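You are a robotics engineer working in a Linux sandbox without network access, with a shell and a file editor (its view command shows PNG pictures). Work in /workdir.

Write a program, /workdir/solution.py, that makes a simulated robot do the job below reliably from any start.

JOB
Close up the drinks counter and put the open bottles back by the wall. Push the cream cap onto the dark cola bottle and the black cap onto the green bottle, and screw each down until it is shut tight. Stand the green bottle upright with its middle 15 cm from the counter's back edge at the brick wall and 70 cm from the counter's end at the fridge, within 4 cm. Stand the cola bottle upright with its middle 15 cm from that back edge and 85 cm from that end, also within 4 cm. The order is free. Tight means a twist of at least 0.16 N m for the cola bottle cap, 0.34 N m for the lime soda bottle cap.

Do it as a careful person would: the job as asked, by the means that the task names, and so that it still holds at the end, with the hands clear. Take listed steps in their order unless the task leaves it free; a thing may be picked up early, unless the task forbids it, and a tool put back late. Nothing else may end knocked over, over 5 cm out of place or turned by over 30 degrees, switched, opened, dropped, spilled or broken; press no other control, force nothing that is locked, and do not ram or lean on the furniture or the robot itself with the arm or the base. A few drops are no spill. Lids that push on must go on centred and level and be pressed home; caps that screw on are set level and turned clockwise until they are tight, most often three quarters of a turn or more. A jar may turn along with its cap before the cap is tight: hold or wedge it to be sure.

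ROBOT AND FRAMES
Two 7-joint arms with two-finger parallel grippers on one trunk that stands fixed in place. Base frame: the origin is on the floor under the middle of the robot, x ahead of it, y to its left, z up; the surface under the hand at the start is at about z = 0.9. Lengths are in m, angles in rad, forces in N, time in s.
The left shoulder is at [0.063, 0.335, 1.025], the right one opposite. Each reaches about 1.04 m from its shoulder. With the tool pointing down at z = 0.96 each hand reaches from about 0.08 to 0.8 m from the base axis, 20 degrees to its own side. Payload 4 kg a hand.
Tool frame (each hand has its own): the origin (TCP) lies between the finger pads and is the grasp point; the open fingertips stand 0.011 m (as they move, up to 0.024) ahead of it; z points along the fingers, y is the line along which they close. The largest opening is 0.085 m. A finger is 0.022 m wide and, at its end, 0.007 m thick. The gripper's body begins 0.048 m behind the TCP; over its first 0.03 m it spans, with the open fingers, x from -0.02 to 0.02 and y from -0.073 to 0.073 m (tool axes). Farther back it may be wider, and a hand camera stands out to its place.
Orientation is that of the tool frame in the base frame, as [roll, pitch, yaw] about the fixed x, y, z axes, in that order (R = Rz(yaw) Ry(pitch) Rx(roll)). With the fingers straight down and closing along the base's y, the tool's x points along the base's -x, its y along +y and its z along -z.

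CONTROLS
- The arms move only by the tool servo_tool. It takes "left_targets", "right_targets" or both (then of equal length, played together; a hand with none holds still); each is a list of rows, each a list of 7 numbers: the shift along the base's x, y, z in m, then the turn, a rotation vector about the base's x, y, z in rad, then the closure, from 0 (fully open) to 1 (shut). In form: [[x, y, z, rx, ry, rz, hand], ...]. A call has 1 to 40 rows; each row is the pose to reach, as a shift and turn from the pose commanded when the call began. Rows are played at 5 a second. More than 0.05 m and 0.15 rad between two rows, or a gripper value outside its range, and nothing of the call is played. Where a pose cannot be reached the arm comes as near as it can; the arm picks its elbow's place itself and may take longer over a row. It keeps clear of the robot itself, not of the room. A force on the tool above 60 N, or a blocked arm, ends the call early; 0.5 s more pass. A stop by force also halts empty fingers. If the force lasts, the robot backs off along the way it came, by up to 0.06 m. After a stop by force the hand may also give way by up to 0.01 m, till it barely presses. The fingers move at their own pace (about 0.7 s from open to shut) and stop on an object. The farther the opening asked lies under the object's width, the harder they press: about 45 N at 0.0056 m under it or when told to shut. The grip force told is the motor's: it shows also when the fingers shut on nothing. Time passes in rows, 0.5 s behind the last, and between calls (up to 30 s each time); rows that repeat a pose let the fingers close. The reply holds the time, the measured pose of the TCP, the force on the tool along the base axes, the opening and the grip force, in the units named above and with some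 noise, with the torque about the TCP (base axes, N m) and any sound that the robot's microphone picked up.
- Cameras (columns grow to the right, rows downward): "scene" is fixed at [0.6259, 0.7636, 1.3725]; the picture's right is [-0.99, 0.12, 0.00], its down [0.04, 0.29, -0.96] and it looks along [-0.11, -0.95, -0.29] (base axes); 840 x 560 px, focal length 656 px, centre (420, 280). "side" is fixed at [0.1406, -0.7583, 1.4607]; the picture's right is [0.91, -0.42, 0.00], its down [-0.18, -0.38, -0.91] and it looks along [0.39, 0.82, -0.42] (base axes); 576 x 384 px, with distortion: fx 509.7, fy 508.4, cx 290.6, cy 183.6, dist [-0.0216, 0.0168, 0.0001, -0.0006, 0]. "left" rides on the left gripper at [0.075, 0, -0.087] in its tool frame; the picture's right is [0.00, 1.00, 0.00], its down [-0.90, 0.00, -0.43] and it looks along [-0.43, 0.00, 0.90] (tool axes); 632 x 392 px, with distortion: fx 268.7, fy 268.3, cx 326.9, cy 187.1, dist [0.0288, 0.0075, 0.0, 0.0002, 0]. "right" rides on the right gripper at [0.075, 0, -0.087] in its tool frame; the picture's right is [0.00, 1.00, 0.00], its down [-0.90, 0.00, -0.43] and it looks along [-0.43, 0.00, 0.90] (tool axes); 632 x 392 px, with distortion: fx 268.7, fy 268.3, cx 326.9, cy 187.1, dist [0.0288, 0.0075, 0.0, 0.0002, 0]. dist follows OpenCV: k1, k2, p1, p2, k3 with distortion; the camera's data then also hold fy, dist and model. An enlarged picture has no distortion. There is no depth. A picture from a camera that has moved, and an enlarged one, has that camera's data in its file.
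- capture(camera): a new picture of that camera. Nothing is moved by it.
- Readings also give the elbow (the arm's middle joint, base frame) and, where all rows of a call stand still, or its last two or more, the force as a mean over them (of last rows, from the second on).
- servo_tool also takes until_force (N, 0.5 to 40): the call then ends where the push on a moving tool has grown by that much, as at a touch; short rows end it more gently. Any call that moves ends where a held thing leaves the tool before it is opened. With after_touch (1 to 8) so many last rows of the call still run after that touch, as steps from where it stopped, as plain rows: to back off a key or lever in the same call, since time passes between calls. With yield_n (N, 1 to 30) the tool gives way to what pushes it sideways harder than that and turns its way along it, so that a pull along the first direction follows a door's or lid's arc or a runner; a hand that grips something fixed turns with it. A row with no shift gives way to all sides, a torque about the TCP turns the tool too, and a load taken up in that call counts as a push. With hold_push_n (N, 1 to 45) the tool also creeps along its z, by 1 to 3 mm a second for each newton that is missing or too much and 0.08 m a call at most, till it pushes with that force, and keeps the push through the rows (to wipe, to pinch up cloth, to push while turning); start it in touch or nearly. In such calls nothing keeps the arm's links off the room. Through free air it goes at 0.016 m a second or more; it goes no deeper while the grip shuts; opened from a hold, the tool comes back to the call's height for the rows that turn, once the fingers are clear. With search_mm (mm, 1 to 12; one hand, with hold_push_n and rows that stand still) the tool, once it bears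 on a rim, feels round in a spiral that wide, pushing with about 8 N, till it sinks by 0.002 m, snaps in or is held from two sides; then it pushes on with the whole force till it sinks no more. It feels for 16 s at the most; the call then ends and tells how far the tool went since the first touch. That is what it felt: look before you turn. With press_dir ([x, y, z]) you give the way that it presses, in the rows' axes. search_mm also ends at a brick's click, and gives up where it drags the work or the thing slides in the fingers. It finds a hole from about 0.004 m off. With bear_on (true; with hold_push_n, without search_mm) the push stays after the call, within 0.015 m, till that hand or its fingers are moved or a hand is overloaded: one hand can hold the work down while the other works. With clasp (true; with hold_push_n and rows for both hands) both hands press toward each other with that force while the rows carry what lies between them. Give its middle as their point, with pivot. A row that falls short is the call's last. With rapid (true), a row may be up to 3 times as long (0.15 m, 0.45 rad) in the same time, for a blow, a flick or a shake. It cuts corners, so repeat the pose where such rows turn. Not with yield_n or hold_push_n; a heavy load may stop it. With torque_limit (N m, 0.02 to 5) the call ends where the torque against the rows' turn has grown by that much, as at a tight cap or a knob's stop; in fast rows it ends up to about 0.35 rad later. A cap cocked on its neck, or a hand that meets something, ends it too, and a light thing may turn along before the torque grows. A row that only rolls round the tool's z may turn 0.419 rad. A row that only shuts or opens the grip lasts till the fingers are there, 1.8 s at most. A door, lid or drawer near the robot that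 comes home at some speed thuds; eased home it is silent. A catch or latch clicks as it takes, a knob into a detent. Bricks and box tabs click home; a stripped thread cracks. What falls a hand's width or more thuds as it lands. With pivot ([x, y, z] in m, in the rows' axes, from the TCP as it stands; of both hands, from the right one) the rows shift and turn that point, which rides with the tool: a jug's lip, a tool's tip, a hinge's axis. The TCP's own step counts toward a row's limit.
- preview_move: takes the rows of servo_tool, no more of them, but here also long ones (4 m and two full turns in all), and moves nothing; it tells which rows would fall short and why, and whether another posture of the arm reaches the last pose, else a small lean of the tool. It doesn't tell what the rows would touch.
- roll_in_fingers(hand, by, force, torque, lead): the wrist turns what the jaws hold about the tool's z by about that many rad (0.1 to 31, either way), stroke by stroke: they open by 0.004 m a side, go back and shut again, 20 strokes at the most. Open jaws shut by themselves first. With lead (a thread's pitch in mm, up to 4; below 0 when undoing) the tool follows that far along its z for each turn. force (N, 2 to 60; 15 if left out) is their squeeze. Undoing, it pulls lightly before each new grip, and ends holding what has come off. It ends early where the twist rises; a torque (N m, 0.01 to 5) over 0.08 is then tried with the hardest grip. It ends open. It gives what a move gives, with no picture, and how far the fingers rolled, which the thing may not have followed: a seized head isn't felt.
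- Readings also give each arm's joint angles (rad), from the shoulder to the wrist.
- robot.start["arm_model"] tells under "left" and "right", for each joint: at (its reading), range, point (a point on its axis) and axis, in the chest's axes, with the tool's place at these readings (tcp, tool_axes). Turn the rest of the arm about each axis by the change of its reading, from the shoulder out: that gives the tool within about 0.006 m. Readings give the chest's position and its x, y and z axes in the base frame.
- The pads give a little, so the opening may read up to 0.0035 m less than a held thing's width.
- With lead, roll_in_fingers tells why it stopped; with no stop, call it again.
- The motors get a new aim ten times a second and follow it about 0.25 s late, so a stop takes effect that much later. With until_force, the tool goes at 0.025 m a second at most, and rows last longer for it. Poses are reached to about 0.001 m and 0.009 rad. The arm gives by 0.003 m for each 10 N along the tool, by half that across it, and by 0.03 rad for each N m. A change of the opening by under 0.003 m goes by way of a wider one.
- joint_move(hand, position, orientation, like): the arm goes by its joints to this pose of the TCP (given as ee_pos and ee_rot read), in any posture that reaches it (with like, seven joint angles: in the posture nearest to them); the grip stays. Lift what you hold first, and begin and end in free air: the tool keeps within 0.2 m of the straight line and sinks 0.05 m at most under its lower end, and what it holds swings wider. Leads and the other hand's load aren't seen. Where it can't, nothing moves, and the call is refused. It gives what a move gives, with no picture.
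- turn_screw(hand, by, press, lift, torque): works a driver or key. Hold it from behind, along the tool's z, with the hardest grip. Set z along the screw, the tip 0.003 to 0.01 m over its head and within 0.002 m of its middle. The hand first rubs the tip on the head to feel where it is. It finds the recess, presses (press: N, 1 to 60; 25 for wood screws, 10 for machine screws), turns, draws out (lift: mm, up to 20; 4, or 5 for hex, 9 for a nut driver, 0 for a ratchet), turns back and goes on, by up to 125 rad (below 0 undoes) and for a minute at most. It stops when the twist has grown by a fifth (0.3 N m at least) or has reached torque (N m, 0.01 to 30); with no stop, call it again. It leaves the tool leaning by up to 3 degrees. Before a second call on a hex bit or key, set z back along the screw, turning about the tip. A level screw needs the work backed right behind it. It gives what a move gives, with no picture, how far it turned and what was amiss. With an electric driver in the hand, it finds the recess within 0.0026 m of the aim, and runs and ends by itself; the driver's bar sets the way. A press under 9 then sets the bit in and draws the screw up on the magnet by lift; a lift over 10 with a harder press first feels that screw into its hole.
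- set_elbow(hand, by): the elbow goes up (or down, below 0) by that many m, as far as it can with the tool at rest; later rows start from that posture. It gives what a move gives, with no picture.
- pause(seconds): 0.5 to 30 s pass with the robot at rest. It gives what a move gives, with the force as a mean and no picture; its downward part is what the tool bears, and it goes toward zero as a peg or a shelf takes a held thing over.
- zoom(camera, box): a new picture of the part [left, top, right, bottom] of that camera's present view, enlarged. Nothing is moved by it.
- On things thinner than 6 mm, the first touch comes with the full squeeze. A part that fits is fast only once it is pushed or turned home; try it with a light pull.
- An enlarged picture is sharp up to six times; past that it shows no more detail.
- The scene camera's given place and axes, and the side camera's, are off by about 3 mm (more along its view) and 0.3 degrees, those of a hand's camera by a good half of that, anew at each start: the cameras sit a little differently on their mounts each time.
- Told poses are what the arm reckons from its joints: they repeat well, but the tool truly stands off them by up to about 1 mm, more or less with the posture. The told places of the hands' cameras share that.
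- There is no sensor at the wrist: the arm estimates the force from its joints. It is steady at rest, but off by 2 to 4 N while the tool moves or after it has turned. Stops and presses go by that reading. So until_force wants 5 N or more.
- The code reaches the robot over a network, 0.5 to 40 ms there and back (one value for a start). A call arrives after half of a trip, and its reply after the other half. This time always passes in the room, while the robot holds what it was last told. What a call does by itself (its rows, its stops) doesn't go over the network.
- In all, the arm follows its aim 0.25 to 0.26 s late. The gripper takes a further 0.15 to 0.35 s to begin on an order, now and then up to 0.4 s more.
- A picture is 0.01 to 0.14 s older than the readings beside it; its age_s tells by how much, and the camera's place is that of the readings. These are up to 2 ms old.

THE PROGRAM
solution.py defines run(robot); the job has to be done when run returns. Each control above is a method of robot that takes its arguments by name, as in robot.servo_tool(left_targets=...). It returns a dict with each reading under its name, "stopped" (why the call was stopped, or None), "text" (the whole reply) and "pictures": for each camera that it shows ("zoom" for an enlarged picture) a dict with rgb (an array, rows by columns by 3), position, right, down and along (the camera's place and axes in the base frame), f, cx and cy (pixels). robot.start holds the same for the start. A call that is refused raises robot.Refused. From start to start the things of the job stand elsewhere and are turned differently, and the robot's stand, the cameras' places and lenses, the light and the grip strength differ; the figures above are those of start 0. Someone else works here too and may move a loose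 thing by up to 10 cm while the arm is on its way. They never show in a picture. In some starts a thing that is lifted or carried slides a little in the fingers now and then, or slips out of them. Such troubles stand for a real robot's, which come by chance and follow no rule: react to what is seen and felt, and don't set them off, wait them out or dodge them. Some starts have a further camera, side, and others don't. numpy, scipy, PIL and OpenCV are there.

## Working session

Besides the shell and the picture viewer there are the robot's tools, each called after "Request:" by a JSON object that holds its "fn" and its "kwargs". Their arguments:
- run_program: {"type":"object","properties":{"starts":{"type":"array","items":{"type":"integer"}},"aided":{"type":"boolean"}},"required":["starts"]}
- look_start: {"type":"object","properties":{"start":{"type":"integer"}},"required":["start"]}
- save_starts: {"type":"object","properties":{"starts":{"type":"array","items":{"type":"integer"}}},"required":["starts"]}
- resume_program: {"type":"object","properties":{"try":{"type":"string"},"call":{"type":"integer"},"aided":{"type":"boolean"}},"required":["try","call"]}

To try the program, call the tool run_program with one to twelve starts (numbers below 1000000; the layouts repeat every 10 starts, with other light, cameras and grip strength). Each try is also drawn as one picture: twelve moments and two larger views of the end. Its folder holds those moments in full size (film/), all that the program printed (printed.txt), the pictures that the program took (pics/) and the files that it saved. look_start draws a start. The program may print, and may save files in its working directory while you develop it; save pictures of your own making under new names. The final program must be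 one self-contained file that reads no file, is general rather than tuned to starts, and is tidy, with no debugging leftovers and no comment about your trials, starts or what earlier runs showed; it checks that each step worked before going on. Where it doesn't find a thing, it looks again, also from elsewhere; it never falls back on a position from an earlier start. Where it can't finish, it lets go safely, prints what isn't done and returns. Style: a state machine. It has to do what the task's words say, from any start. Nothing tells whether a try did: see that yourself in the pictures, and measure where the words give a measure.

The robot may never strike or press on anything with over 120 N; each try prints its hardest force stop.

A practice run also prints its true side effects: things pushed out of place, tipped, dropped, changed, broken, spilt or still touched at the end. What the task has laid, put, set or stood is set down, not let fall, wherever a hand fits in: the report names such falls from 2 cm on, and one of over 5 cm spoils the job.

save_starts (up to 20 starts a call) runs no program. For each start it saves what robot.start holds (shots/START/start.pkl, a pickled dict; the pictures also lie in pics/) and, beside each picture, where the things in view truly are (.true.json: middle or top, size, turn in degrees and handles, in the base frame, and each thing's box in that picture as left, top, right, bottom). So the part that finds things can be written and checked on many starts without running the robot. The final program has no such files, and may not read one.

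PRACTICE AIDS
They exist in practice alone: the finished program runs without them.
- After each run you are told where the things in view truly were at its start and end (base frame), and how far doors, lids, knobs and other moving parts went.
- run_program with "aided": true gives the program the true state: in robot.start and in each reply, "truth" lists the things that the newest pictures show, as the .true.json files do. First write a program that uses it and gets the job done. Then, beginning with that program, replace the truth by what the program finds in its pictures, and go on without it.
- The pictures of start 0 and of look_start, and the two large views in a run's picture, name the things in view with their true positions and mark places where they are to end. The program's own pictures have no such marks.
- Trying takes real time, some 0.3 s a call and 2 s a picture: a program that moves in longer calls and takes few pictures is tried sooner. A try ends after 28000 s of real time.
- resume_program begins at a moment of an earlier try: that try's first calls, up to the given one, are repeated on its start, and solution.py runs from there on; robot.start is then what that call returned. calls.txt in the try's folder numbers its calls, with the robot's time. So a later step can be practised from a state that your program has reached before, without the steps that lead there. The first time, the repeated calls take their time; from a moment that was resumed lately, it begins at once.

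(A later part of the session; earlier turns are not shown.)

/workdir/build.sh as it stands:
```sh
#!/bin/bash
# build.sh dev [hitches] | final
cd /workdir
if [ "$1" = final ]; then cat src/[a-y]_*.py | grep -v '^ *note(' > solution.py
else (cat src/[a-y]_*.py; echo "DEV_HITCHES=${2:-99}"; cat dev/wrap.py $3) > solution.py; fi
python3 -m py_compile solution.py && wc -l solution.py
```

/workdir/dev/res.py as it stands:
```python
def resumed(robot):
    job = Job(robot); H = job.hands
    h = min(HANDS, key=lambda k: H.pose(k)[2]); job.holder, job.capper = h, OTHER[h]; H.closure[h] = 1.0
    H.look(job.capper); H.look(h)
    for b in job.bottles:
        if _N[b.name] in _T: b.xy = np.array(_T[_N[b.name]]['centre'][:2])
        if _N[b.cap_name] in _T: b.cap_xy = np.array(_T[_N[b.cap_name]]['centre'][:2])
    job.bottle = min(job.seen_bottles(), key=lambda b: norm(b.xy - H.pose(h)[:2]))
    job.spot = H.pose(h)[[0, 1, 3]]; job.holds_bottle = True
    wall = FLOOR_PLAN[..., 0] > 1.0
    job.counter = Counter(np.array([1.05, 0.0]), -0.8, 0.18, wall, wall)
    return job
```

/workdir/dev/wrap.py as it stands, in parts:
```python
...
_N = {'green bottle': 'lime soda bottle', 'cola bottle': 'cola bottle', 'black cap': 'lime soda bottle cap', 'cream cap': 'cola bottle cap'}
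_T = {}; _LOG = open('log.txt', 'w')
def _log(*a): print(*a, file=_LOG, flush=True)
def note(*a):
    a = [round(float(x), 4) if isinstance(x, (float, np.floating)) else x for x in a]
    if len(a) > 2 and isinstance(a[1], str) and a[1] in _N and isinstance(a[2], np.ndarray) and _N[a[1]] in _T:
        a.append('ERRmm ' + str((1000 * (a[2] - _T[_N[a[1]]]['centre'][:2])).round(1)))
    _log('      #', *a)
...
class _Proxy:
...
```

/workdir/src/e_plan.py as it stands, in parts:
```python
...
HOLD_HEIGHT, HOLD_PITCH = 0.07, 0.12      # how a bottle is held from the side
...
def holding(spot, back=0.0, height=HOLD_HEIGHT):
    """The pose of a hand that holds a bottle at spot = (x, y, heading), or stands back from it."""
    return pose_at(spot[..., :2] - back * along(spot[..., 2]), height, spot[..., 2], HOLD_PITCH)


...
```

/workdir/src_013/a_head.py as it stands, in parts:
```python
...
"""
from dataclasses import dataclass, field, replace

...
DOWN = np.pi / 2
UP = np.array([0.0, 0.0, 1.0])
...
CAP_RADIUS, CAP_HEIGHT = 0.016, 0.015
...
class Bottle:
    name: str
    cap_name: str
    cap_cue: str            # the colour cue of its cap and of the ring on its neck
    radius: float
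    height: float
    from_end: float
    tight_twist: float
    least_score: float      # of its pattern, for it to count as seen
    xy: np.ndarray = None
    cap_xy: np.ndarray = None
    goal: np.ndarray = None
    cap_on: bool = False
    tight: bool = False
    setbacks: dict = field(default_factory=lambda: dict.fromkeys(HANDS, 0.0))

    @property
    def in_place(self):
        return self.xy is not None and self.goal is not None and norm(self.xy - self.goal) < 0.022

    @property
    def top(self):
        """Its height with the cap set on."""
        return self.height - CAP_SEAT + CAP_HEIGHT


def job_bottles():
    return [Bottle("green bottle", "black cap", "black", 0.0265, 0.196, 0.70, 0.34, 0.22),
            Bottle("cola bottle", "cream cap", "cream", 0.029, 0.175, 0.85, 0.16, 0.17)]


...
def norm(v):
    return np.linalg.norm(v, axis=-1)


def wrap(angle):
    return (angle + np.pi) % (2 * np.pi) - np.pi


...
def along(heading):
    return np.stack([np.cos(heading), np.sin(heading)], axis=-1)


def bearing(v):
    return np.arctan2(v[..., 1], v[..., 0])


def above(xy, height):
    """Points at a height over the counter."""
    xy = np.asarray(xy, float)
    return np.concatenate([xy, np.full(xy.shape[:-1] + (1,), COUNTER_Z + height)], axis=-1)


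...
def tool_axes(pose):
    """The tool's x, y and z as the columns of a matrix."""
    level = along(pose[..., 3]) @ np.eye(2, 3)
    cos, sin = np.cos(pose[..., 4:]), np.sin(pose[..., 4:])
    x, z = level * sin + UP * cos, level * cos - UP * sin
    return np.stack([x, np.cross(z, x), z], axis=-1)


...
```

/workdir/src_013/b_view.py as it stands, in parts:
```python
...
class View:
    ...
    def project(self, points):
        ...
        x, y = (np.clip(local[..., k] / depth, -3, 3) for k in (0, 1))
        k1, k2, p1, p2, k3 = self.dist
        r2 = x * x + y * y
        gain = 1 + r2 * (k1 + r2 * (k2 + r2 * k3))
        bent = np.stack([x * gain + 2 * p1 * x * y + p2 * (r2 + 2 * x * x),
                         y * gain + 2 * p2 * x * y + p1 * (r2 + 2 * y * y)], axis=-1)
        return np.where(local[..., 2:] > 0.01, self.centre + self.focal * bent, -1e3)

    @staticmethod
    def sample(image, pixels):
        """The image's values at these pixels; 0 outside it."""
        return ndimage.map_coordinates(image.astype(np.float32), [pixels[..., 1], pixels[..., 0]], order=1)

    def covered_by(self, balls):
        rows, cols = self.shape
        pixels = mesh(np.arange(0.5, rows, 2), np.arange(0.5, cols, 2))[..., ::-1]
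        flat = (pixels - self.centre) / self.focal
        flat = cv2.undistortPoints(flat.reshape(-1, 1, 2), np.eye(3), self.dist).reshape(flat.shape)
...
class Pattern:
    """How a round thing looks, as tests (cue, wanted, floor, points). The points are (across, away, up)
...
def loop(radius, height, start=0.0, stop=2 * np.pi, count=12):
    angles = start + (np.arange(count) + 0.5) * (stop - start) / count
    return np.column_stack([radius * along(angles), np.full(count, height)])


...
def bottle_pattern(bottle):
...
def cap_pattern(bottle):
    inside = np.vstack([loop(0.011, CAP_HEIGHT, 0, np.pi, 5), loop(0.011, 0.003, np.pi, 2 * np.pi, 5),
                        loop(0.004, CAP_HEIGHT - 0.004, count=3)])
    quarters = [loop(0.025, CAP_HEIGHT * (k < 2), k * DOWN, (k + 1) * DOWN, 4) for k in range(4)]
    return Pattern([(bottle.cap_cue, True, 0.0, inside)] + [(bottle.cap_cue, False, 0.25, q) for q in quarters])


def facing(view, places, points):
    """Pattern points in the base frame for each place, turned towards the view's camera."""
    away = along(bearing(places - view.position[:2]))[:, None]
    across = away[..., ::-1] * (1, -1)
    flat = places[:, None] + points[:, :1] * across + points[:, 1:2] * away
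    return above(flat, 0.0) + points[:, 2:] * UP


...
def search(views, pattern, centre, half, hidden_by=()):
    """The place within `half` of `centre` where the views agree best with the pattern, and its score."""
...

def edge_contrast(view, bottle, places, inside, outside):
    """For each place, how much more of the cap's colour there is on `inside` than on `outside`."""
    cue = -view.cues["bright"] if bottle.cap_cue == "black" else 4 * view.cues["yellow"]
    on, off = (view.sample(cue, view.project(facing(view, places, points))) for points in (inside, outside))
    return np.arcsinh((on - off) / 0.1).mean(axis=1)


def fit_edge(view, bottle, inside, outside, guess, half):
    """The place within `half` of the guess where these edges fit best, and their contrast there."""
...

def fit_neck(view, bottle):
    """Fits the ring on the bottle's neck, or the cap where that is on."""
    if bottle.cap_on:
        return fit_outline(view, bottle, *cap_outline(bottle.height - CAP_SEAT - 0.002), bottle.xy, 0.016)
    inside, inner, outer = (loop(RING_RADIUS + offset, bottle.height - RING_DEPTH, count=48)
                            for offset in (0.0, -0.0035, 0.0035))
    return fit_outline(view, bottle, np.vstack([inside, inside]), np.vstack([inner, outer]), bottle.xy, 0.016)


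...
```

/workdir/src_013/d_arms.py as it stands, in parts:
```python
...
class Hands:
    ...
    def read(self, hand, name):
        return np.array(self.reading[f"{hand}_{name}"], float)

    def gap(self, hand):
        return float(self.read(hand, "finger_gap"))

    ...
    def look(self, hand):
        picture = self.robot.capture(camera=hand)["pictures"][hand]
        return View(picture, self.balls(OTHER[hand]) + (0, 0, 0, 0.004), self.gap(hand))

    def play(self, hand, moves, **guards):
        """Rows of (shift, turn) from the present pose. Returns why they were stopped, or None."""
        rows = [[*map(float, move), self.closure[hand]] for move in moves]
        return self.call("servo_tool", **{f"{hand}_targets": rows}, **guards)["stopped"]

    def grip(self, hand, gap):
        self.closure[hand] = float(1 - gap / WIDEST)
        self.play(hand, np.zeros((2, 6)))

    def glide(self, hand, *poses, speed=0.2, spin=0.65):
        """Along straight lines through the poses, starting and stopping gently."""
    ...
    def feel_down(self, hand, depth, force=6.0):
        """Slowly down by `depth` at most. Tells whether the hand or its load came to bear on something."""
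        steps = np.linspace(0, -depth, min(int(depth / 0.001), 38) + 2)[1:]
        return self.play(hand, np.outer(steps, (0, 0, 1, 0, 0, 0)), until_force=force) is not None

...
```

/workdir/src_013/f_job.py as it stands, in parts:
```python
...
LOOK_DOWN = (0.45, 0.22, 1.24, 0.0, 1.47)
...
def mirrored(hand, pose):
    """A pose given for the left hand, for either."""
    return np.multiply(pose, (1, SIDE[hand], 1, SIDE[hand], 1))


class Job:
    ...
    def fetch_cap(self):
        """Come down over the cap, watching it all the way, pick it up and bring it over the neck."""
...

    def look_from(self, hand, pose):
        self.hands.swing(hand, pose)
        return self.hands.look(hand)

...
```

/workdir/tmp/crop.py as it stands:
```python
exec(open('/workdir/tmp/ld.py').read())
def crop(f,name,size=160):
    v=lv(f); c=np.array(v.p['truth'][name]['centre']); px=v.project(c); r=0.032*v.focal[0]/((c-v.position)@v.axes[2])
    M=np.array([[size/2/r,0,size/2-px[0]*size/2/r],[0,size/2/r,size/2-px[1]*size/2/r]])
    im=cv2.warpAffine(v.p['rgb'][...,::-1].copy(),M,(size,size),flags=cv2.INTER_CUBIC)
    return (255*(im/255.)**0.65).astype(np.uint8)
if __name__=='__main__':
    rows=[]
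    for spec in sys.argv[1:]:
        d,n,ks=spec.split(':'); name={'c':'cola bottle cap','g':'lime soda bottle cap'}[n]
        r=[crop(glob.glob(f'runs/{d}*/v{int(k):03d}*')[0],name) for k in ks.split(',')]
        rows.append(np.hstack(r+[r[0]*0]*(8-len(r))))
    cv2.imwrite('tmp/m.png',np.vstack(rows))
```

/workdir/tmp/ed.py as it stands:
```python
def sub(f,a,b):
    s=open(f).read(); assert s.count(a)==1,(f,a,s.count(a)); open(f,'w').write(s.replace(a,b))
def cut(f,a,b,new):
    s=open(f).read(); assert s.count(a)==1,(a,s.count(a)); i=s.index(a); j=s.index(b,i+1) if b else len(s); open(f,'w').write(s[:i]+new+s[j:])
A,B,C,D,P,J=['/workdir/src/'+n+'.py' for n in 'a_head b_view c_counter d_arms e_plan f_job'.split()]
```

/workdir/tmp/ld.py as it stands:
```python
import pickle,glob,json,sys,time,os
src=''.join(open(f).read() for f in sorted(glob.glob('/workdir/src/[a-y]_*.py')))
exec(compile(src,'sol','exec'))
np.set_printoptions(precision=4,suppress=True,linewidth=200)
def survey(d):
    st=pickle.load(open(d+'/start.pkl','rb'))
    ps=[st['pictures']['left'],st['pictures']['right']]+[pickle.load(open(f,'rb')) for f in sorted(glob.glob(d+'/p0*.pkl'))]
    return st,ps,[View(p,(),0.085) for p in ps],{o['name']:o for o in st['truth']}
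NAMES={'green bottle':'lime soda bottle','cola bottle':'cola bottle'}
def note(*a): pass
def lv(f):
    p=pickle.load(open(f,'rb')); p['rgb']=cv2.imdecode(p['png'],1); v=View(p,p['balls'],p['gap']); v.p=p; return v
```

```bash
cd /workdir && cat > tmp/fl.sh <<'E'
for d in "$@"; do grep -E "T .* bottle cap|====|#|STOP|\||view|PRINT" $d/log.txt | grep -v water | sed 's/ el .*//; s/T .* bottle cap//; s/^ *//; s/view //; s/STOP stopped in row .*changed by as much.*/touch/; s/ yaw \S*//' | cut -c1-150 | tr '\n' ';' | sed 's/====/\n/g'; echo; done
E
bash tmp/fl.sh runs/025* runs/026*
```

```text
[0.41, 0.165, 0.907] tilt 0;[0.41, -0.195, 0.907] tilt 0;1;2;3;
 ATT 0 None;# grasp 1.5708 2.1457 0.0531;4;5;6;7;# grasp 2.15 2.1457 0.053;# grasp 0.6 -2.2543 0.0268;[0.41, 0.165, 0.908] tilt 0;[0.41, 0.169, 0.945] tilt 33;[0.395, 0.157, 0.943] tilt 89;[0.394, 0.155, 0.922] tilt 89;touch;[0.394, 0.155, 0.916] tilt 89;# down [ 0.406   0.1699  0.9237 -2.2616  0.5968];[0.395, 0.155, 0.916] tilt 90;8;
 ATT 1 0.8873067683124809;# grasp 1.5708 2.1045 0.0493;9;10;11;12;13;14;# grasp 1.5708 4.0289 0.0253;# grasp 0.6 -2.2955 0.0272;[0.395, 0.155, 0.917] tilt 89;[0.39, 0.149, 0.945] tilt 145;[0.389, 0.149, 0.924] tilt 145;touch;[0.389, 0.149, 0.917] tilt 145;# down [ 0.3946  0.1556  0.9225 -2.295   0.6018];[0.396, 0.153, 0.907] tilt 180;15;
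 ATT 2 -2.295463655832228;# grasp 1.5708 2.1012 0.0474;16;17;18;19;# grasp 2.15 2.1012 0.0474;# grasp 0.6 -2.2988 0.0263;[0.397, 0.153, 0.908] tilt 180;[0.395, 0.156, 0.946] tilt 147;[0.38, 0.145, 0.942] tilt 91;[0.38, 0.145, 0.922] tilt 91;touch;[0.381, 0.145, 0.916] tilt 91;# down [ 0.3928  0.1587  0.924  -2.3024  0.5988];[0.381, 0.145, 0.916] tilt 90;20;
 ATT 3 -2.2988426788791725;# grasp 1.5708 2.0629 0.0408;21;22;23;24;25;26;# grasp 1.5708 -2.2988 0.0272;# grasp 0.6 -2.3371 0.0248;[0.381, 0.145, 0.917] tilt 90;[0.376, 0.139, 0.945] tilt 34;[0.375, 0.14, 0.925] tilt 34;touch;[0.376, 0.139, 0.917] tilt 34;# down [ 0.3812  0.1452  0.9226 -2.339   0.5988];[0.381, 0.143, 0.907] tilt 0;27;
 ATT 0 -2.337136882258759;# grasp 1.5708 2.0582 0.0389;28;29;30;31;
[0.362, -0.21, 0.907] tilt 0;1;2;3;
 ATT 0 None;# grasp 1.5708 2.9915 0.0838;4;5;6;7;# grasp 2.15 2.5915 0.0736;# grasp 0.6 1.7915 0.0573;[0.362, -0.211, 0.908] tilt 0;[0.351, -0.187, 0.942] tilt 89;[0.351, -0.186, 0.922] tilt 89;touch;[0.351, -0.187, 0.916] tilt 89;# down [ 0.3561 -0.2063  0.9232  1.7875  0.5948];[0.354, -0.186, 0.916] tilt 90;8;
 ATT 1 4.933061605779325;# grasp 1.5708 3.0693 0.0629;9;10;11;12;13;14;# grasp 1.5708 8.0747 0.0402;# grasp 0.6 -0.5307 0.0558;[0.355, -0.186, 0.917] tilt 90;[0.361, -0.189, 0.946] tilt 145;[0.361, -0.191, 0.925] tilt 145;touch;[0.361, -0.191, 0.917] tilt 145;# down [ 0.3541 -0.1864  0.9222 -0.5327  0.6018];[0.355, -0.187, 0.907] tilt 180;15;
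 ATT 2 -0.5307035119832099;# grasp 1.5708 3.0652 0.0635;16;17;18;19;# grasp 2.15 2.6652 0.058;# grasp 0.6 -0.5348 0.0562;[0.355, -0.188, 0.908] tilt 180;[0.354, -0.184, 0.945] tilt 147;[0.366, -0.193, 0.944] tilt 91;[0.366, -0.194, 0.923] tilt 91;touch;[0.366, -0.195, 0.916] tilt 91;# down [ 0.3494 -0.1844  0.9223 -0.5336  0.6018];[0.366, -0.195, 0.916] tilt 89;20;
 ATT 3 -0.5348389083903565;# grasp 1.5708 3.0287 0.0684;21;22;23;24;25;26;# grasp 1.5708 -0.5348 0.0546;# grasp 0.6 -0.5713 0.0545;[0.365, -0.195, 0.918] tilt 89;[0.372, -0.199, 0.945] tilt 33;[0.373, -0.2, 0.924] tilt 33;touch;[0.372, -0.2, 0.917] tilt 33;# down [ 0.3659 -0.1955  0.9221 -0.574   0.5968];[0.369, -0.201, 0.907] tilt 0;27;
 ATT 0 -0.5713003590462619;# grasp 1.5708 3.0085 0.0738;28;29;30;31;
```

```bash
cd /workdir && python3 tmp/crop.py 025:c:9,10,12,13,14,22,25,26 026:g:9,10,12,13,14,22,25,26 && cat > tmp/t22.py <<'E'
exec(open('/workdir/tmp/ld.py').read())
def unit(v): return v/norm(v)
def fit_fallen_cap(view, bottle, guess):
    sight = above(guess, 0.01) - view.position
    turn = bearing(sight) - DOWN
    sight = np.array([0.0, norm(sight[:2]), sight[2]])
    cos, sin = along(np.linspace(0, 2 * np.pi, 60, endpoint=False)).T[..., None]
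    fits = []
    for axis in [UP, *loop(1.0, 0.0, np.pi, 2 * np.pi, 24)]:
        side = np.cross(axis, sight); side /= norm(side)
        spokes = cos * side + sin * np.cross(side, axis)
        middle = UP * (CAP_HEIGHT / 2 if axis[2] else CAP_RADIUS)
        outline = [middle + (CAP_RADIUS + margin) * spokes + (CAP_HEIGHT / 2 + margin) * np.clip(3 * sin, -1, 1) * axis for margin in (-0.0008, 0.0008)]
        xy, contrast = fit_edge(view, bottle, *outline, guess, 0.014)
        inner, rim = (view.sample(view.cues["light"], view.project(facing(view, xy[None], middle + CAP_HEIGHT / 2 * axis + radius * spokes[3:28]))).mean() for radius in (0.0105, 0.014))
        fits.append((contrast, xy, Rotation.from_rotvec(turn * UP).apply(axis), inner / rim, -axis@sight/norm(sight)))
    return max(fits, key=lambda fit: fit[0]), fits[0][0], max(f[0] for f in fits[1:])
B={b.cap_cue:b for b in job_bottles()}
for d,b,tops in (('025',B['cream'],(0.887,-2.3)),('026',B['black'],(4.933,-0.535))):
    for k in (4,5,6,7,9,10,11,12,13,14,16,17,18,19,21,22,23,24,25,26):
        v=lv(glob.glob(f'runs/{d}*/v{k:03d}*')[0]); o=v.p['truth'][NAMES[b.name]+' cap']; c=np.array(o['centre'][:2])
        g,s=search([v],cap_pattern(b),c,0.13)
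        (con,xy,ax,ratio,face),up,side=fit_fallen_cap(v,b,g)
        print(d,k,f"h{v.position[2]-.987:.2f}",'tilt',o['tilt'],f"score {s:.2f} up {up:.2f} side {side:.2f} err",(1000*(xy-c)).round(),'' if ax[2] else round(np.degrees(wrap(bearing(ax)-tops[k>15]))),f"ratio {ratio:.2f} face {face:.2f}")
E
python3 tmp/t22.py
```

```text
025 4 h0.15 tilt 0 score 0.59 up 1.58 side 1.37 err [-0. -0.]  ratio 1.01 face 0.95
025 5 h0.06 tilt 0 score 0.69 up 1.84 side 1.50 err [-0. -0.]  ratio 1.00 face 0.88
025 6 h0.04 tilt 0 score 0.70 up 1.77 side 1.40 err [-0. -0.]  ratio 1.01 face 0.85
025 7 h0.06 tilt 0 score 0.71 up 1.82 side 1.46 err [ 0. -0.]  ratio 0.96 face 0.88
025 9 h0.15 tilt 90 score 0.49 up 0.76 side 1.64 err [-1.  0.] -1 ratio 1.03 face 0.10
025 10 h0.06 tilt 90 score 0.59 up 0.91 side 1.75 err [-0. -0.] -1 ratio 1.09 face 0.16
025 11 h0.04 tilt 90 score 0.57 up 0.97 side 1.75 err [-0.  0.] -3 ratio 1.09 face 0.18
025 12 h0.06 tilt 90 score 0.68 up 1.13 side 1.91 err [-1. -0.] -1 ratio 1.06 face 0.37
025 13 h0.06 tilt 90 score 0.64 up 1.17 side 1.82 err [-1. -0.] 0 ratio 1.08 face 0.48
025 14 h0.06 tilt 90 score 0.66 up 1.14 side 1.83 err [-1.  0.] 6 ratio 1.09 face 0.45
025 16 h0.15 tilt 180 score 0.54 up 1.58 side 0.87 err [-0. -1.]  ratio 0.45 face 0.95
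025 17 h0.06 tilt 180 score 0.63 up 1.85 side 1.52 err [ 0. -1.]  ratio 0.49 face 0.88
025 18 h0.04 tilt 180 score 0.69 up 1.82 side 1.46 err [ 0. -1.]  ratio 0.53 face 0.84
025 19 h0.06 tilt 180 score 0.50 up 1.82 side 1.47 err [ 0. -1.]  ratio 0.33 face 0.88
025 21 h0.15 tilt 90 score 0.53 up 0.81 side 1.67 err [-1. -0.] 179 ratio 0.83 face 0.10
025 22 h0.06 tilt 90 score 0.55 up 0.97 side 1.67 err [-1. -0.] 179 ratio 0.70 face 0.16
025 23 h0.04 tilt 90 score 0.56 up 0.99 side 1.65 err [-0.  0.] 178 ratio 0.70 face 0.17
025 24 h0.06 tilt 90 score 0.63 up 1.11 side 1.79 err [-1. -0.] 178 ratio 0.70 face 0.36
025 25 h0.06 tilt 90 score 0.51 up 1.16 side 1.75 err [-1.  0.] 179 ratio 0.77 face 0.49
025 26 h0.06 tilt 90 score 0.53 up 1.15 side 1.76 err [-1.  0.] -174 ratio 0.66 face 0.42
026 4 h0.15 tilt 0 score 0.81 up 1.77 side 1.25 err [ 0. -1.]  ratio 0.96 face 0.95
026 5 h0.06 tilt 0 score 0.77 up 1.86 side 1.22 err [ 0. -1.]  ratio 0.98 face 0.87
026 6 h0.04 tilt 0 score 0.60 up 1.90 side 1.53 err [ 1. -1.]  ratio 1.02 face 0.84
026 7 h0.06 tilt 0 score 0.74 up 1.58 side 1.18 err [-1. -1.]  ratio 0.91 face 0.88
026 9 h0.15 tilt 90 score 0.68 up 0.90 side 1.63 err [ 1. -2.] 180 ratio 0.83 face 0.11
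026 10 h0.06 tilt 90 score 0.74 up 1.11 side 1.82 err [ 1. -2.] 180 ratio 0.46 face 0.16
026 11 h0.04 tilt 90 score 0.73 up 1.24 side 1.78 err [ 1. -2.] -179 ratio 0.41 face 0.18
026 12 h0.06 tilt 90 score 0.77 up 1.16 side 1.81 err [-0. -1.] 175 ratio 0.14 face 0.33
026 13 h0.06 tilt 90 score 0.77 up 1.19 side 1.76 err [-0. -1.] 177 ratio 0.13 face 0.48
026 14 h0.06 tilt 90 score 0.77 up 1.18 side 1.81 err [-1. -0.] -178 ratio 0.11 face 0.46
026 16 h0.15 tilt 180 score 0.81 up 1.75 side 1.33 err [ 0. -1.]  ratio 0.46 face 0.95
026 17 h0.06 tilt 180 score 0.81 up 1.90 side 1.32 err [ 1. -1.]  ratio 0.26 face 0.88
026 18 h0.04 tilt 180 score 0.75 up 1.93 side 1.66 err [ 1. -1.]  ratio 0.25 face 0.84
026 19 h0.06 tilt 180 score 0.73 up 1.57 side 1.21 err [-1. -1.]  ratio 0.22 face 0.88
026 21 h0.15 tilt 89 score 0.75 up 0.99 side 1.91 err [-0. -1.] 178 ratio 0.37 face 0.30
026 22 h0.06 tilt 89 score 0.78 up 1.22 side 1.95 err [-0. -1.] 178 ratio 0.17 face 0.45
026 23 h0.04 tilt 89 score 0.71 up 1.38 side 2.03 err [ 0. -1.] 177 ratio 0.21 face 0.51
026 24 h0.06 tilt 89 score 0.72 up 1.16 side 1.77 err [-1. -1.] 178 ratio 0.10 face 0.49
026 25 h0.06 tilt 89 score 0.76 up 1.05 side 1.70 err [-2. -1.] 180 ratio 0.07 face 0.41
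026 26 h0.06 tilt 89 score 0.69 up 0.80 side 1.69 err [-2. -0.] -174 ratio 0.60 face 0.16
```

View /workdir/tmp/m.png

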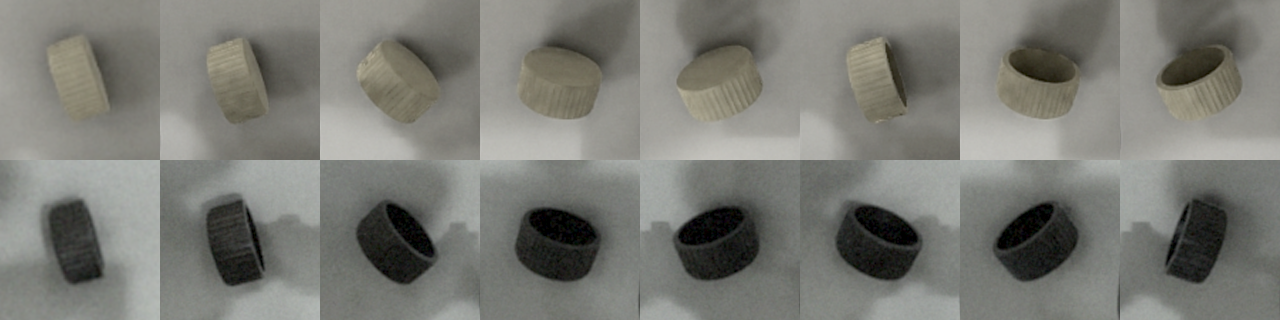

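```bash
cd /workdir && python3 - <<'E'
s=open('tmp/t22.py').read(); exec(s[:s.index("for d,b,tops")])
R=[]
for f in sorted(glob.glob('runs/01[1-3]*/v*fetch_cap.pkl')):
    v=lv(f)
    if v.p['gap']<0.05 or not 0.055<v.position[2]-.987<0.07: continue
    b=min(B.values(),key=lambda b:norm(np.array(v.p['truth'][NAMES[b.name]+' cap']['centre'])-v.position))
    c=np.array(v.p['truth'][NAMES[b.name]+' cap']['centre'][:2]); t=time.time()
    (con,xy,ax,ratio,face),up,side=fit_fallen_cap(v,b,c)
    R.append(f"{b.cap_cue[0]} {side/up:.2f} {ratio:.2f}")
print(' | '.join(sorted(R)),time.time()-t)
E
```

```text
b 0.66 1.04 | b 0.67 1.07 | b 0.69 0.96 | b 0.69 0.97 | b 0.70 0.92 | b 0.71 0.88 | b 0.72 0.96 | b 0.73 1.23 | b 0.74 0.87 | b 0.75 0.75 | b 0.75 0.97 | b 0.76 0.96 | b 0.80 0.56 | b 0.82 0.86 | b 0.83 0.91 | b 0.88 1.10 | c 0.78 1.02 | c 0.79 1.03 | c 0.80 0.98 | c 0.80 1.05 | c 0.81 1.00 | c 0.81 1.00 | c 0.81 1.01 | c 0.81 1.01 | c 0.81 1.02 | c 0.81 1.02 | c 0.82 1.02 | c 0.83 1.00 | c 0.83 1.00 | c 0.84 1.00 | c 0.84 1.00 | c 0.84 1.04 | c 0.85 1.00 | c 0.85 1.01 | c 0.86 0.98 | c 0.86 1.01 | c 0.87 0.99 | c 0.87 1.03 1.4250702857971191
```

```bash
cd /workdir && python3 - <<'E'
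s=open('tmp/t22.py').read()
s=s.replace("""inner, rim = (view.sample(view.cues["light"], view.project(facing(view, xy[None], middle + CAP_HEIGHT / 2 * axis + radius * spokes[3:28]))).mean() for radius in (0.0105, 0.014))""",
"""inner, rim = (np.median(view.sample(view.cues["light"], view.project(facing(view, xy[None], middle + CAP_HEIGHT / 2 * axis + radius * spokes)))) for radius in (0.0105, 0.0138))""")
exec(s[:s.index("for d,b,tops")])
R=[]
for f in sorted(glob.glob('runs/01[1-3]*/v*fetch_cap.pkl')+glob.glob('runs/02[3-6]*/v*.pkl')):
    v=lv(f)
    if v.p['gap']<0.05 or not 0.055<v.position[2]-.987<0.07 or v.axes[2,2]>-0.8: continue
    b=min(B.values(),key=lambda b:norm(np.array(v.p['truth'].get(NAMES[b.name]+' cap',{'centre':9})['centre'])-v.position))
    o=v.p['truth'][NAMES[b.name]+' cap']; c=np.array(o['centre'][:2]); t=time.time()
    (con,xy,ax,ratio,face),up,side=fit_fallen_cap(v,b,c)
    R.append((b.cap_cue,round(o['tilt']/90),ax[2],round(float(ratio),2)))
for k in sorted({r[:3] for r in R}): print(k,sorted(r[3] for r in R if r[:3]==k))
E
```

```text
('black', 0, np.float64(0.9999999999999998)) [1.01, 1.01]
('black', 0, np.float64(0.9999999999999999)) [0.82, 1.01]
('black', 0, np.float64(1.0)) [0.74, 0.74, 0.91, 0.94, 0.95, 0.97, 0.98, 0.98, 0.99, 0.99, 1.01, 1.06, 1.07, 1.09, 1.1, 1.35]
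('black', 0, np.float64(1.0000000000000002)) [0.95, 1.34]
('black', 1, np.float64(0.0)) [0.07, 0.1, 0.11, 0.12, 0.13, 0.16, 0.5, 0.63]
('black', 2, np.float64(0.9999999999999998)) [0.48]
('black', 2, np.float64(1.0)) [0.28, 0.3, 0.36, 0.39, 0.44, 0.47]
('black', 2, np.float64(1.0000000000000002)) [0.26]
('cream', 0, np.float64(0.9999999999999997)) [0.97]
('cream', 0, np.float64(0.9999999999999998)) [0.97, 0.98, 0.98]
('cream', 0, np.float64(0.9999999999999999)) [0.97, 0.99, 1.01, 1.01, 1.01]
('cream', 0, np.float64(1.0)) [0.95, 0.97, 0.98, 0.99, 1.0, 1.0, 1.0, 1.0, 1.01, 1.01, 1.02, 1.03]
('cream', 0, np.float64(1.0000000000000002)) [0.97, 0.99, 1.0, 1.0, 1.0, 1.02, 1.02]
('cream', 1, np.float64(0.0)) [0.55, 0.58, 0.62, 0.66, 1.0, 1.01, 1.01, 1.02]
('cream', 2, np.float64(0.9999999999999999)) [0.45]
('cream', 2, np.float64(1.0)) [0.32, 0.38, 0.39, 0.39, 0.4, 0.45]
('cream', 2, np.float64(1.0000000000000002)) [0.49]
```

```bash
cd /workdir && python3 - <<'E'
exec(open('/workdir/tmp/ed.py').read())
sub(A,'from dataclasses import','import copy\nfrom dataclasses import')
sub(A,'''    cap_on: bool = False
''','''    cap_top: tuple = (0, 0, 1)      # the way that the loose cap's top faces; None after a fall
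    cap_on: bool = False
''')
sub(A,'''    @property
    def top(self):''','''    @property
    def cap_upset(self):
        return self.cap_top is not None and self.cap_top[2] < 0.5

    @property
    def top(self):''')
sub(B,'''    @staticmethod
    def sample(''','''    def turned(self, turn, pivot):
        """The same picture, as if the whole scene had been turned about the pivot."""
        view = copy.copy(self)
        view.position, view.axes = pivot + turn.apply(self.position - pivot), turn.apply(self.axes)
        return view

    @staticmethod
    def sample(''')
sub(B,'''def edge_contrast(''','''def wears_cap(view, bottle):
    top = np.vstack([loop(radius, bottle.top - 0.002) for radius in (0.004, 0.009, 0.013)])
    return search([view], Pattern([(bottle.cap_cue, True, 0.0, top)]), bottle.xy, 0.0)[1]


def find_lean(view, bottle, pose):
    """By how much the top of the bottle in the hand at this pose leans away from that hand."""
    leans = np.linspace(-0.6, 0.6, 13)
    scores = [search([view.turned(Rotation.from_rotvec(lean * tool_axes(pose)[:, 1]), pose[:3])],
                     bottle_pattern(bottle), pose[:2], 0.0)[1] for lean in leans]
    note("leans", np.round(scores, 2))
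    clearly_best = max(scores) > max(1.3 * scores[len(leans) // 2], bottle.least_score)
    return leans[np.argmax(scores)] * clearly_best


def edge_contrast(''')
sub(B,'''def fit_neck(''','''def fit_fallen_cap(view, bottle, guess):
    """Where a fallen cap lies, flat or on its side, and the way that its top faces."""
    sight = above(guess, 0.01) - view.position
    to_base = Rotation.from_rotvec((bearing(sight) - DOWN) * UP)
    cos, sin = along(np.linspace(0, 2 * np.pi, 60, endpoint=False)).T[..., None]
    fits = []
    for axis in (UP, *loop(1.0, 0.0, np.pi, 2 * np.pi, 24)):
        side = np.cross(axis, to_base.inv().apply(sight))
        spokes = (cos * side + sin * np.cross(side, axis)) / norm(side)
        middle = UP * (CAP_HEIGHT / 2 if axis is UP else CAP_RADIUS)
        outline = [middle + (CAP_RADIUS + margin) * spokes + (CAP_HEIGHT / 2 + margin) * np.clip(3 * sin, -1, 1) * axis
                   for margin in (-0.0008, 0.0008)]
        xy, contrast = fit_edge(view, bottle, *outline, guess, 0.014)
        rings = [facing(view, xy[None], middle + CAP_HEIGHT / 2 * axis + radius * spokes) for radius in (0.0105, 0.0138)]
        inner, rim = (np.median(view.sample(view.cues["light"], view.project(ring))) for ring in rings)
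        fits.append((contrast, xy, to_base.apply(-axis if inner < 0.7 * rim else axis)))
    return max(fits, key=lambda fit: fit[0])[1:]


def fit_neck(''')
sub(J,'''    def look_from(self, hand, pose):''','''    def look_at_bottle(self):
        """With the free hand's camera."""
        pose = mirrored(self.capper, LOOK_DOWN)
        sight = above(self.bottle.xy, 0.0) - pose[:3]
        pose[3:] = bearing(sight), np.arctan2(-sight[2], norm(sight[:2])) - 0.2
        return self.look_from(self.capper, pose)

    def look_from(self, hand, pose):''')
E
cat > dev/lean.py <<'E'
def run(robot):
    robot = _Proxy(robot); job = resumed(robot); H = job.hands; h = job.holder; b = job.bottle; b.cap_on = _T[_N[b.cap_name]]['centre'][2] > 1.0
    def press(shift):
        H.grip(h, H.gap(h) - 0.0042)
        H.play(h, np.outer(np.append(np.zeros(3), np.linspace(0, shift, 12)), (*along(H.pose(h)[3]), 0, 0, 0, 0)), hold_push_n=12, press_dir=[0, 0, -1])
        H.grip(h, 0.0)
    for tilt in (0.42, 0.2, 0.0):
        _log('==== LEAN', tilt)
        H.grip(h, 0.07); H.look(h); job.spot[:2] = b.xy = np.array(_T[_N[b.name]]['centre'][:2])
        p = holding(job.spot)
        def go(*poses):
            try: H.glide(h, *poses, speed=0.05)
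            except Hitch: H.glide(h, poses[-1], speed=0.05)
        go(p + (0, 0, 0.005, 0, 0), p + (0, 0, 0.005, 0, tilt)); H.grip(h, 0.0)
        go(p + (0, 0, 0.018, 0, tilt), p + (0, 0, 0.018, 0, 0)); H.feel_down(h, 0.024)
        note('lean', find_lean(job.look_at_bottle(), b, H.pose(h)))
        press(0.09 * max(tilt, 0.2))
        note('lean', find_lean(job.look_at_bottle(), b, H.pose(h)))
    for tilt in (0.2, 0.4):
        p = H.pose(h); p[4] = HOLD_PITCH
        go(H.pose(h) + (0, 0, 0.015, 0, 0), p + (0, 0, 0.015, 0, tilt)); H.feel_down(h, 0.024)
        note('lean', find_lean(job.look_at_bottle(), b, H.pose(h)))
E
./build.sh dev 6 "dev/res.py dev/lean.py"; grep -nE "^[0-9]+ \S+ carry/stand_bottle/feel" runs/013_start1[29]/log.txt | cut -c1-110
```

```text
1457 solution.py
runs/013_start12/log.txt:72:35 t=88.8 carry/stand_bottle/feel_down L [0.5227, -0.199, 0.9714] F[-0.5, 0.0, 0.7
runs/013_start12/log.txt:165:83 t=187.1 carry/stand_bottle/feel_down L [0.8982, -0.1663, 0.9705] F[0.4, -0.5, 
runs/013_start12/log.txt:238:124 t=281.1 carry/stand_bottle/feel_down L [0.5258, -0.0418, 0.9706] F[0.7, -0.4,
runs/013_start12/log.txt:380:182 t=389.7 carry/stand_bottle/feel_down L [0.8956, -0.017, 0.9817] F[1.1, 0.6, 1
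runs/013_start12/log.txt:455:221 t=471.2 carry/stand_bottle/feel_down R [0.8961, -0.0168, 0.9702] F[0.9, 1.4, 
runs/013_start19/log.txt:74:36 t=91.9 carry/stand_bottle/feel_down R [0.4772, -0.0138, 0.9698] F[2.2, -2.0, -1
runs/013_start19/log.txt:180:82 t=183.4 carry/stand_bottle/feel_down R [0.8838, 0.0828, 0.969] F[-0.2, -0.2, 0
runs/013_start19/log.txt:248:121 t=271.1 carry/stand_bottle/feel_down L [0.4558, -0.0244, 0.9696] F[0.0, -0.6,
runs/013_start19/log.txt:345:167 t=362.0 carry/stand_bottle/feel_down L [0.8844, -0.0666, 0.9703] F[0.1, -0.1,
```

Request:
{"fn": "resume_program", "kwargs": {"try": "013_start19", "call": 39, "aided": true}}

```text
start 19: the program ran to its end; ended at 172 s after 49 calls; force stops 0; side effects: cola bottle is still touched; picture: runs/027_start19/film.png
truly, at the start (base frame, m): cola bottle middle [0.518, 0.062, 0.987], turned -165.0 degrees; lime soda bottle middle [0.635, 0.037, 0.998], turned 14.0 degrees; counter top [0.61, 0.187, 0.9], turned -90.0 degrees; lime soda bottle cap middle [0.41, -0.195, 0.907], turned -90.0 degrees; cola bottle cap middle [0.41, 0.165, 0.907], turned -90.0 degrees; stirrer tub lid middle [0.579, -0.261, 0.904], turned -90.0 degrees
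truly, at the end (base frame, m): cola bottle middle [0.552, -0.006, 0.989], turned -156.0 degrees; lime soda bottle middle [0.635, 0.037, 0.998], turned 14.0 degrees; counter top [0.61, 0.187, 0.9], turned -90.0 degrees; top wide unit drawer middle [0.561, -0.105, 0.776], slid to 0.0 (shut 0.0, open 0.685); cola bottle cap middle [0.41, 0.165, 0.907], turned -90.0 degrees; lime soda bottle cap middle [0.41, -0.195, 0.907], turned -90.0 degrees; stirrer tub lid middle [0.579, -0.261, 0.904], turned -90.0 degrees; second wide unit drawer middle [0.561, -0.105, 0.632], slid to 0.0 (shut 0.0, open 0.685); coffee stirrer middle [0.741, -0.312, 0.959], turned 52.0 degrees; coffee stirrer middle [0.74, -0.315, 0.959], turned 58.0 degrees; coffee stirrer middle [0.728, -0.322, 0.958], turned 84.0 degrees; coffee stirrer middle [0.742, -0.32, 0.956], turned 45.0 degrees; coffee stirrer middle [0.718, -0.333, 0.958], turned 105.0 degrees; coffee stirrer middle [0.736, -0.323, 0.956], turned 93.0 degrees; coffee stirrer middle [0.725, -0.332, 0.956], turned 110.0 degrees; coffee stirrer middle [0.757, -0.315, 0.958], turned 28.0 degrees
truly, parts that move: top wide unit drawer slides from 0 (shut) to 685 (open) mm: 0 at the start, 0 to 0 on the way, 0 at the end; second wide unit drawer slides from 0 (shut) to 685 (open) mm: 0 at the start, 0 to 0 on the way, 0 at the end
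```

```bash
cd /workdir && cat > tmp/ln.sh <<'E'
grep -E "T $2 bottle \[|====|#|\||press [LR]" $1/log.txt | sed 's/ el .*//; s/T .* bottle//; s/^ *//; s/ yaw \S*//' | cut -c1-150 | uniq | tr '\n' ';' | sed 's/====/\n/g; s/# leans/\n /g'; echo
E
bash tmp/ln.sh runs/027* cola
```

```text
[0.478, -0.015, 0.987] tilt 0;
 LEAN 0.42;[0.479, -0.016, 0.988] tilt 0;[0.474, -0.016, 0.999] tilt 24;[0.474, -0.016, 0.988] tilt 24;[0.474, -0.017, 0.988] tilt 24;
  [0.35 0.56 0.55 0.54 0.37 0.26 0.16 0.11 0.06 0.05 0.04 0.04 0.05];# lean -0.5;[0.474, -0.016, 0.988] tilt 24;12 t=118.2 press R [0.5132, -0.0076, 0.972] F[-4.5, 0.7, 5.7] M[0.2, 0.15, -0.17] gap 0.0554 19.8N;[0.514, -0.009, 0.988] tilt 0;
  [0.07 0.08 0.08 0.14 0.18 0.24 0.25 0.25 0.18 0.13 0.08 0.07 0.06];# lean 0.0;
 LEAN 0.2;[0.514, -0.009, 0.987] tilt 0;[0.515, -0.011, 0.988] tilt 0;[0.51, -0.011, 1.001] tilt 12;[0.51, -0.011, 0.99] tilt 12;[0.511, -0.011, 0.99] tilt 12;
  [0.11 0.11 0.18 0.29 0.34 0.29 0.23 0.13 0.08 0.08 0.07 0.06 0.05];# lean -0.2;25 t=137.3 press R [0.5306, -0.0064, 0.9718] F[-2.8, -0.5, 7.4] M[-0.18, 0.6, -0.13] gap 0.0554 23.5N;[0.529, -0.008, 0.987] tilt 0;
  [0.07 0.09 0.09 0.16 0.19 0.26 0.25 0.23 0.18 0.11 0.07 0.07 0.06];# lean -0.0;
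 LEAN 0.0;[0.53, -0.009, 0.988] tilt 0;[0.528, -0.01, 1.004] tilt 1;[0.528, -0.01, 0.988] tilt 1;
  [0.07 0.08 0.09 0.16 0.19 0.26 0.25 0.24 0.18 0.12 0.07 0.07 0.06];# lean -0.0;38 t=157.2 press R [0.5453, -0.0054, 0.972] F[-6.8, -0.9, 7.9] M[0.08, 0.02, -0.07] gap 0.0554 23.7N;[0.545, -0.007, 0.988] tilt 1;
  [0.04 0.06 0.08 0.16 0.21 0.26 0.26 0.24 0.19 0.13 0.08 0.07 0.07];# lean 0.0;[0.55, -0.007, 0.996] tilt 13;[0.55, -0.006, 0.99] tilt 12;[0.55, -0.006, 0.99] tilt 13;
  [0.06 0.07 0.1  0.11 0.2  0.2  0.27 0.25 0.29 0.28 0.22 0.17 0.16];# lean 0.0;[0.553, -0.006, 1.005] tilt 24;[0.552, -0.006, 0.988] tilt 24;[0.552, -0.006, 0.989] tilt 24;
  [0.06 0.06 0.12 0.1  0.13 0.17 0.2  0.25 0.26 0.3  0.3  0.27 0.24];# lean 0.3;
```

Request:
{"fn": "resume_program", "kwargs": {"try": "013_start19", "call": 82, "aided": true}}

```text
start 19: the program crashed; ended at 242 s after 36 calls; force stops 0; side effects: cola bottle is still touched; picture: runs/028_start19/film.png
truly, at the start (base frame, m): cola bottle middle [0.518, 0.062, 0.987], turned -165.0 degrees; lime soda bottle middle [0.635, 0.037, 0.998], turned 14.0 degrees; counter top [0.61, 0.187, 0.9], turned -90.0 degrees; lime soda bottle cap middle [0.41, -0.195, 0.907], turned -90.0 degrees; cola bottle cap middle [0.41, 0.165, 0.907], turned -90.0 degrees; stirrer tub lid middle [0.579, -0.261, 0.904], turned -90.0 degrees
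truly, at the end (base frame, m): cola bottle middle [0.929, 0.114, 0.988], turned -123.0 degrees; lime soda bottle middle [0.635, 0.037, 0.998], turned 14.0 degrees; counter top [0.61, 0.187, 0.9], turned -90.0 degrees; cola bottle cap middle [0.931, 0.114, 1.072], turned 31.0 degrees; coffee jar middle [0.8, 0.385, 0.981], turned -90.0 degrees; coffee jar lid middle [0.8, 0.385, 1.053], turned -90.0 degrees; mug middle [0.65, 0.4, 0.947], turned -110.0 degrees; kettle base plug middle [1.038, 0.5, 1.1], turned -90.0 degrees; water bottle middle [0.939, -0.309, 1.003], turned -85.0 degrees; paper cup middle [0.55, 0.53, 0.956], turned -90.0 degrees; water bottle cap middle [0.939, -0.309, 1.104], turned -85.0 degrees; kettle base cord middle [0.995, 0.551, 0.939]
truly, parts that move: top wide unit drawer slides from 0 (shut) to 685 (open) mm: 0 at the start, 0 to 0 on the way, 0 at the end; second wide unit drawer slides from 0 (shut) to 685 (open) mm: 0 at the start, 0 to 0 on the way, 0 at the end
Traceback (most recent call last):
  File "solution.py", line 1447, in go
    try: H.glide(h, *poses, speed=0.05)
         ~~~~~~~^^^^^^^^^^^^^^^^^^^^^^^
  File "solution.py", line 746, in glide
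    self._check_arrival(hand, way[-1])
    ~~~~~~~~~~~~~~~~~~~^^^^^^^^^^^^^^^
  File "solution.py", line 771, in _check_arrival
    raise Hitch(f"the {hand} hand fell short of its pose")
<run_path>.Hitch: the right hand fell short of its pose

During handling of the above exception, another exception occurred:

Traceback (most recent call last):
  File "solution.py", line 1450, in run
    go(p + (0, 0, 0.018, 0, tilt), p + (0, 0, 0.018, 0, 0)); H.feel_down(h, 0.024)
    ~~^^^^^^^^^^^^^^^^^^^^^^^^^^^^^^^^^^^^^^^^^^^^^^^^^^^^^
  File "solution.py", line 1448, in go
    except Hitch: H.glide(h, poses[-1], speed=0.05)
                  ~~~~~~~^^^^^^^^^^^^^^^^^^^^^^^^^^
  File "solution.py", line 746, in glide
    self._check_arrival(hand, way[-1])
    ~~~~~~~~~~~~~~~~~~~^^^^^^^^^^^^^^^
  File "solution.py", line 771, in _check_arrival
    raise Hitch(f"the {hand} hand fell short of its pose")
<run_path>.Hitch: the right hand fell short of its pose
```

Request:
{"fn": "resume_program", "kwargs": {"try": "013_start12", "call": 83, "aided": true}}

```text
start 12: the program crashed; ended at 202 s after 9 calls; force stops 0; side effects: lime soda bottle is still touched; picture: runs/029_start12/film.png
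truly, at the start (base frame, m): cola bottle middle [0.285, -0.159, 0.987], turned 67.0 degrees; lime soda bottle middle [0.402, -0.277, 0.998], turned 120.0 degrees; counter top [0.61, 0.087, 0.9], turned -90.0 degrees; cola bottle cap middle [0.328, 0.1, 0.907], turned -90.0 degrees; lime soda bottle cap middle [0.328, -0.26, 0.907], turned -90.0 degrees; mug middle [0.65, 0.3, 0.947], turned -110.0 degrees; coffee jar lid middle [0.8, 0.285, 1.053], turned -90.0 degrees
truly, at the end (base frame, m): cola bottle middle [0.285, -0.159, 0.987], turned 67.0 degrees; lime soda bottle middle [0.891, -0.158, 0.997], turned -148.0 degrees; counter top [0.61, 0.087, 0.9], turned -90.0 degrees; lime soda bottle cap middle [0.863, -0.133, 1.084], turned -95.0 degrees; water bottle middle [0.857, -0.374, 1.003], turned -85.0 degrees; water bottle cap middle [0.857, -0.374, 1.104], turned -85.0 degrees; coffee stirrer middle [0.757, -0.415, 0.958], turned 28.0 degrees; coffee stirrer middle [0.768, -0.423, 0.959], turned 37.0 degrees; coffee stirrer middle [0.741, -0.412, 0.959], turned 52.0 degrees; coffee stirrer middle [0.763, -0.427, 0.955], turned 4.0 degrees; coffee stirrer middle [0.74, -0.415, 0.959], turned 58.0 degrees; coffee stirrer middle [0.773, -0.433, 0.958], turned 9.0 degrees; coffee stirrer middle [0.754, -0.424, 0.954], turned 32.0 degrees; coffee stirrer middle [0.742, -0.42, 0.956], turned 45.0 degrees; coffee stirrer middle [0.749, -0.426, 0.954], turned 63.0 degrees; coffee stirrer middle [0.769, -0.438, 0.955], turned -15.0 degrees
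Traceback (most recent call last):
  File "solution.py", line 1451, in run
    note('lean', find_lean(job.look_at_bottle(), b, H.pose(h)))
                           ~~~~~~~~~~~~~~~~~~^^
  File "solution.py", line 1258, in look_at_bottle
    return self.look_from(self.capper, pose)
           ~~~~~~~~~~~~~~^^^^^^^^^^^^^^^^^^^
  File "solution.py", line 1261, in look_from
    self.hands.swing(hand, pose)
    ~~~~~~~~~~~~~~~~^^^^^^^^^^^^
  File "solution.py", line 754, in swing
    self.call("joint_move", hand=hand, position=pose[:3].tolist(), orientation=orientation.tolist(),
    ~~~~~~~~~^^^^^^^^^^^^^^^^^^^^^^^^^^^^^^^^^^^^^^^^^^^^^^^^^^^^^^^^^^^^^^^^^^^^^^^^^^^^^^^^^^^^^^^
  File "solution.py", line 697, in call
    raise Hitch(f"{control} was refused: {refusal}") from None
<run_path>.Hitch: joint_move was refused: it found no way there; nothing moved
```

```bash
cd /workdir && bash tmp/ln.sh runs/028* cola; bash tmp/ln.sh runs/029* "lime soda"
```

```text
[0.885, 0.081, 0.987] tilt 0;
 LEAN 0.42;[0.886, 0.08, 0.988] tilt 0;[0.884, 0.077, 1.0] tilt 24;[0.884, 0.076, 0.988] tilt 24;
  [0.23 0.28 0.28 0.19 0.15 0.09 0.06 0.04 0.03 0.03 0.03 0.02 0.02];# lean -0.4;12 t=206.2 press R [0.9121, 0.1073, 0.9713] F[-2.0, -1.3, 7.9] M[-0.3, 0.27, 0.19] gap 0.0554 19.8N;[0.914, 0.106, 0.987] tilt 0;
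  [0.07 0.07 0.1  0.15 0.21 0.31 0.42 0.38 0.28 0.23 0.17 0.12 0.06];# lean 0.0;
 LEAN 0.2;[0.916, 0.105, 0.988] tilt 0;[0.914, 0.104, 1.0] tilt 11;[0.914, 0.104, 0.99] tilt 11;
  [0.14 0.15 0.17 0.25 0.33 0.27 0.25 0.18 0.12 0.09 0.08 0.07 0.06];# lean -0.2;[0.914, 0.103, 0.99] tilt 11;26 t=229.0 press R [0.9266, 0.1181, 0.9737] F[-2.5, -2.1, 7.0] M[-0.13, 0.57, 0.08] gap 0.0554 23.3N;[0.927, 0.116, 0.987] tilt 0;[0.928, 0.116, 0.987] tilt 0;
  [0.07 0.08 0.13 0.16 0.23 0.31 0.36 0.36 0.27 0.2  0.15 0.11 0.08];# lean 0.0;
 LEAN 0.0;[0.93, 0.115, 0.988] tilt 0;[0.93, 0.115, 0.989] tilt 1;[0.929, 0.114, 0.988] tilt 1;
[0.897, -0.165, 0.998] tilt 0;
 LEAN 0.42;[0.891, -0.157, 1.008] tilt 23;[0.891, -0.158, 0.997] tilt 23;
```

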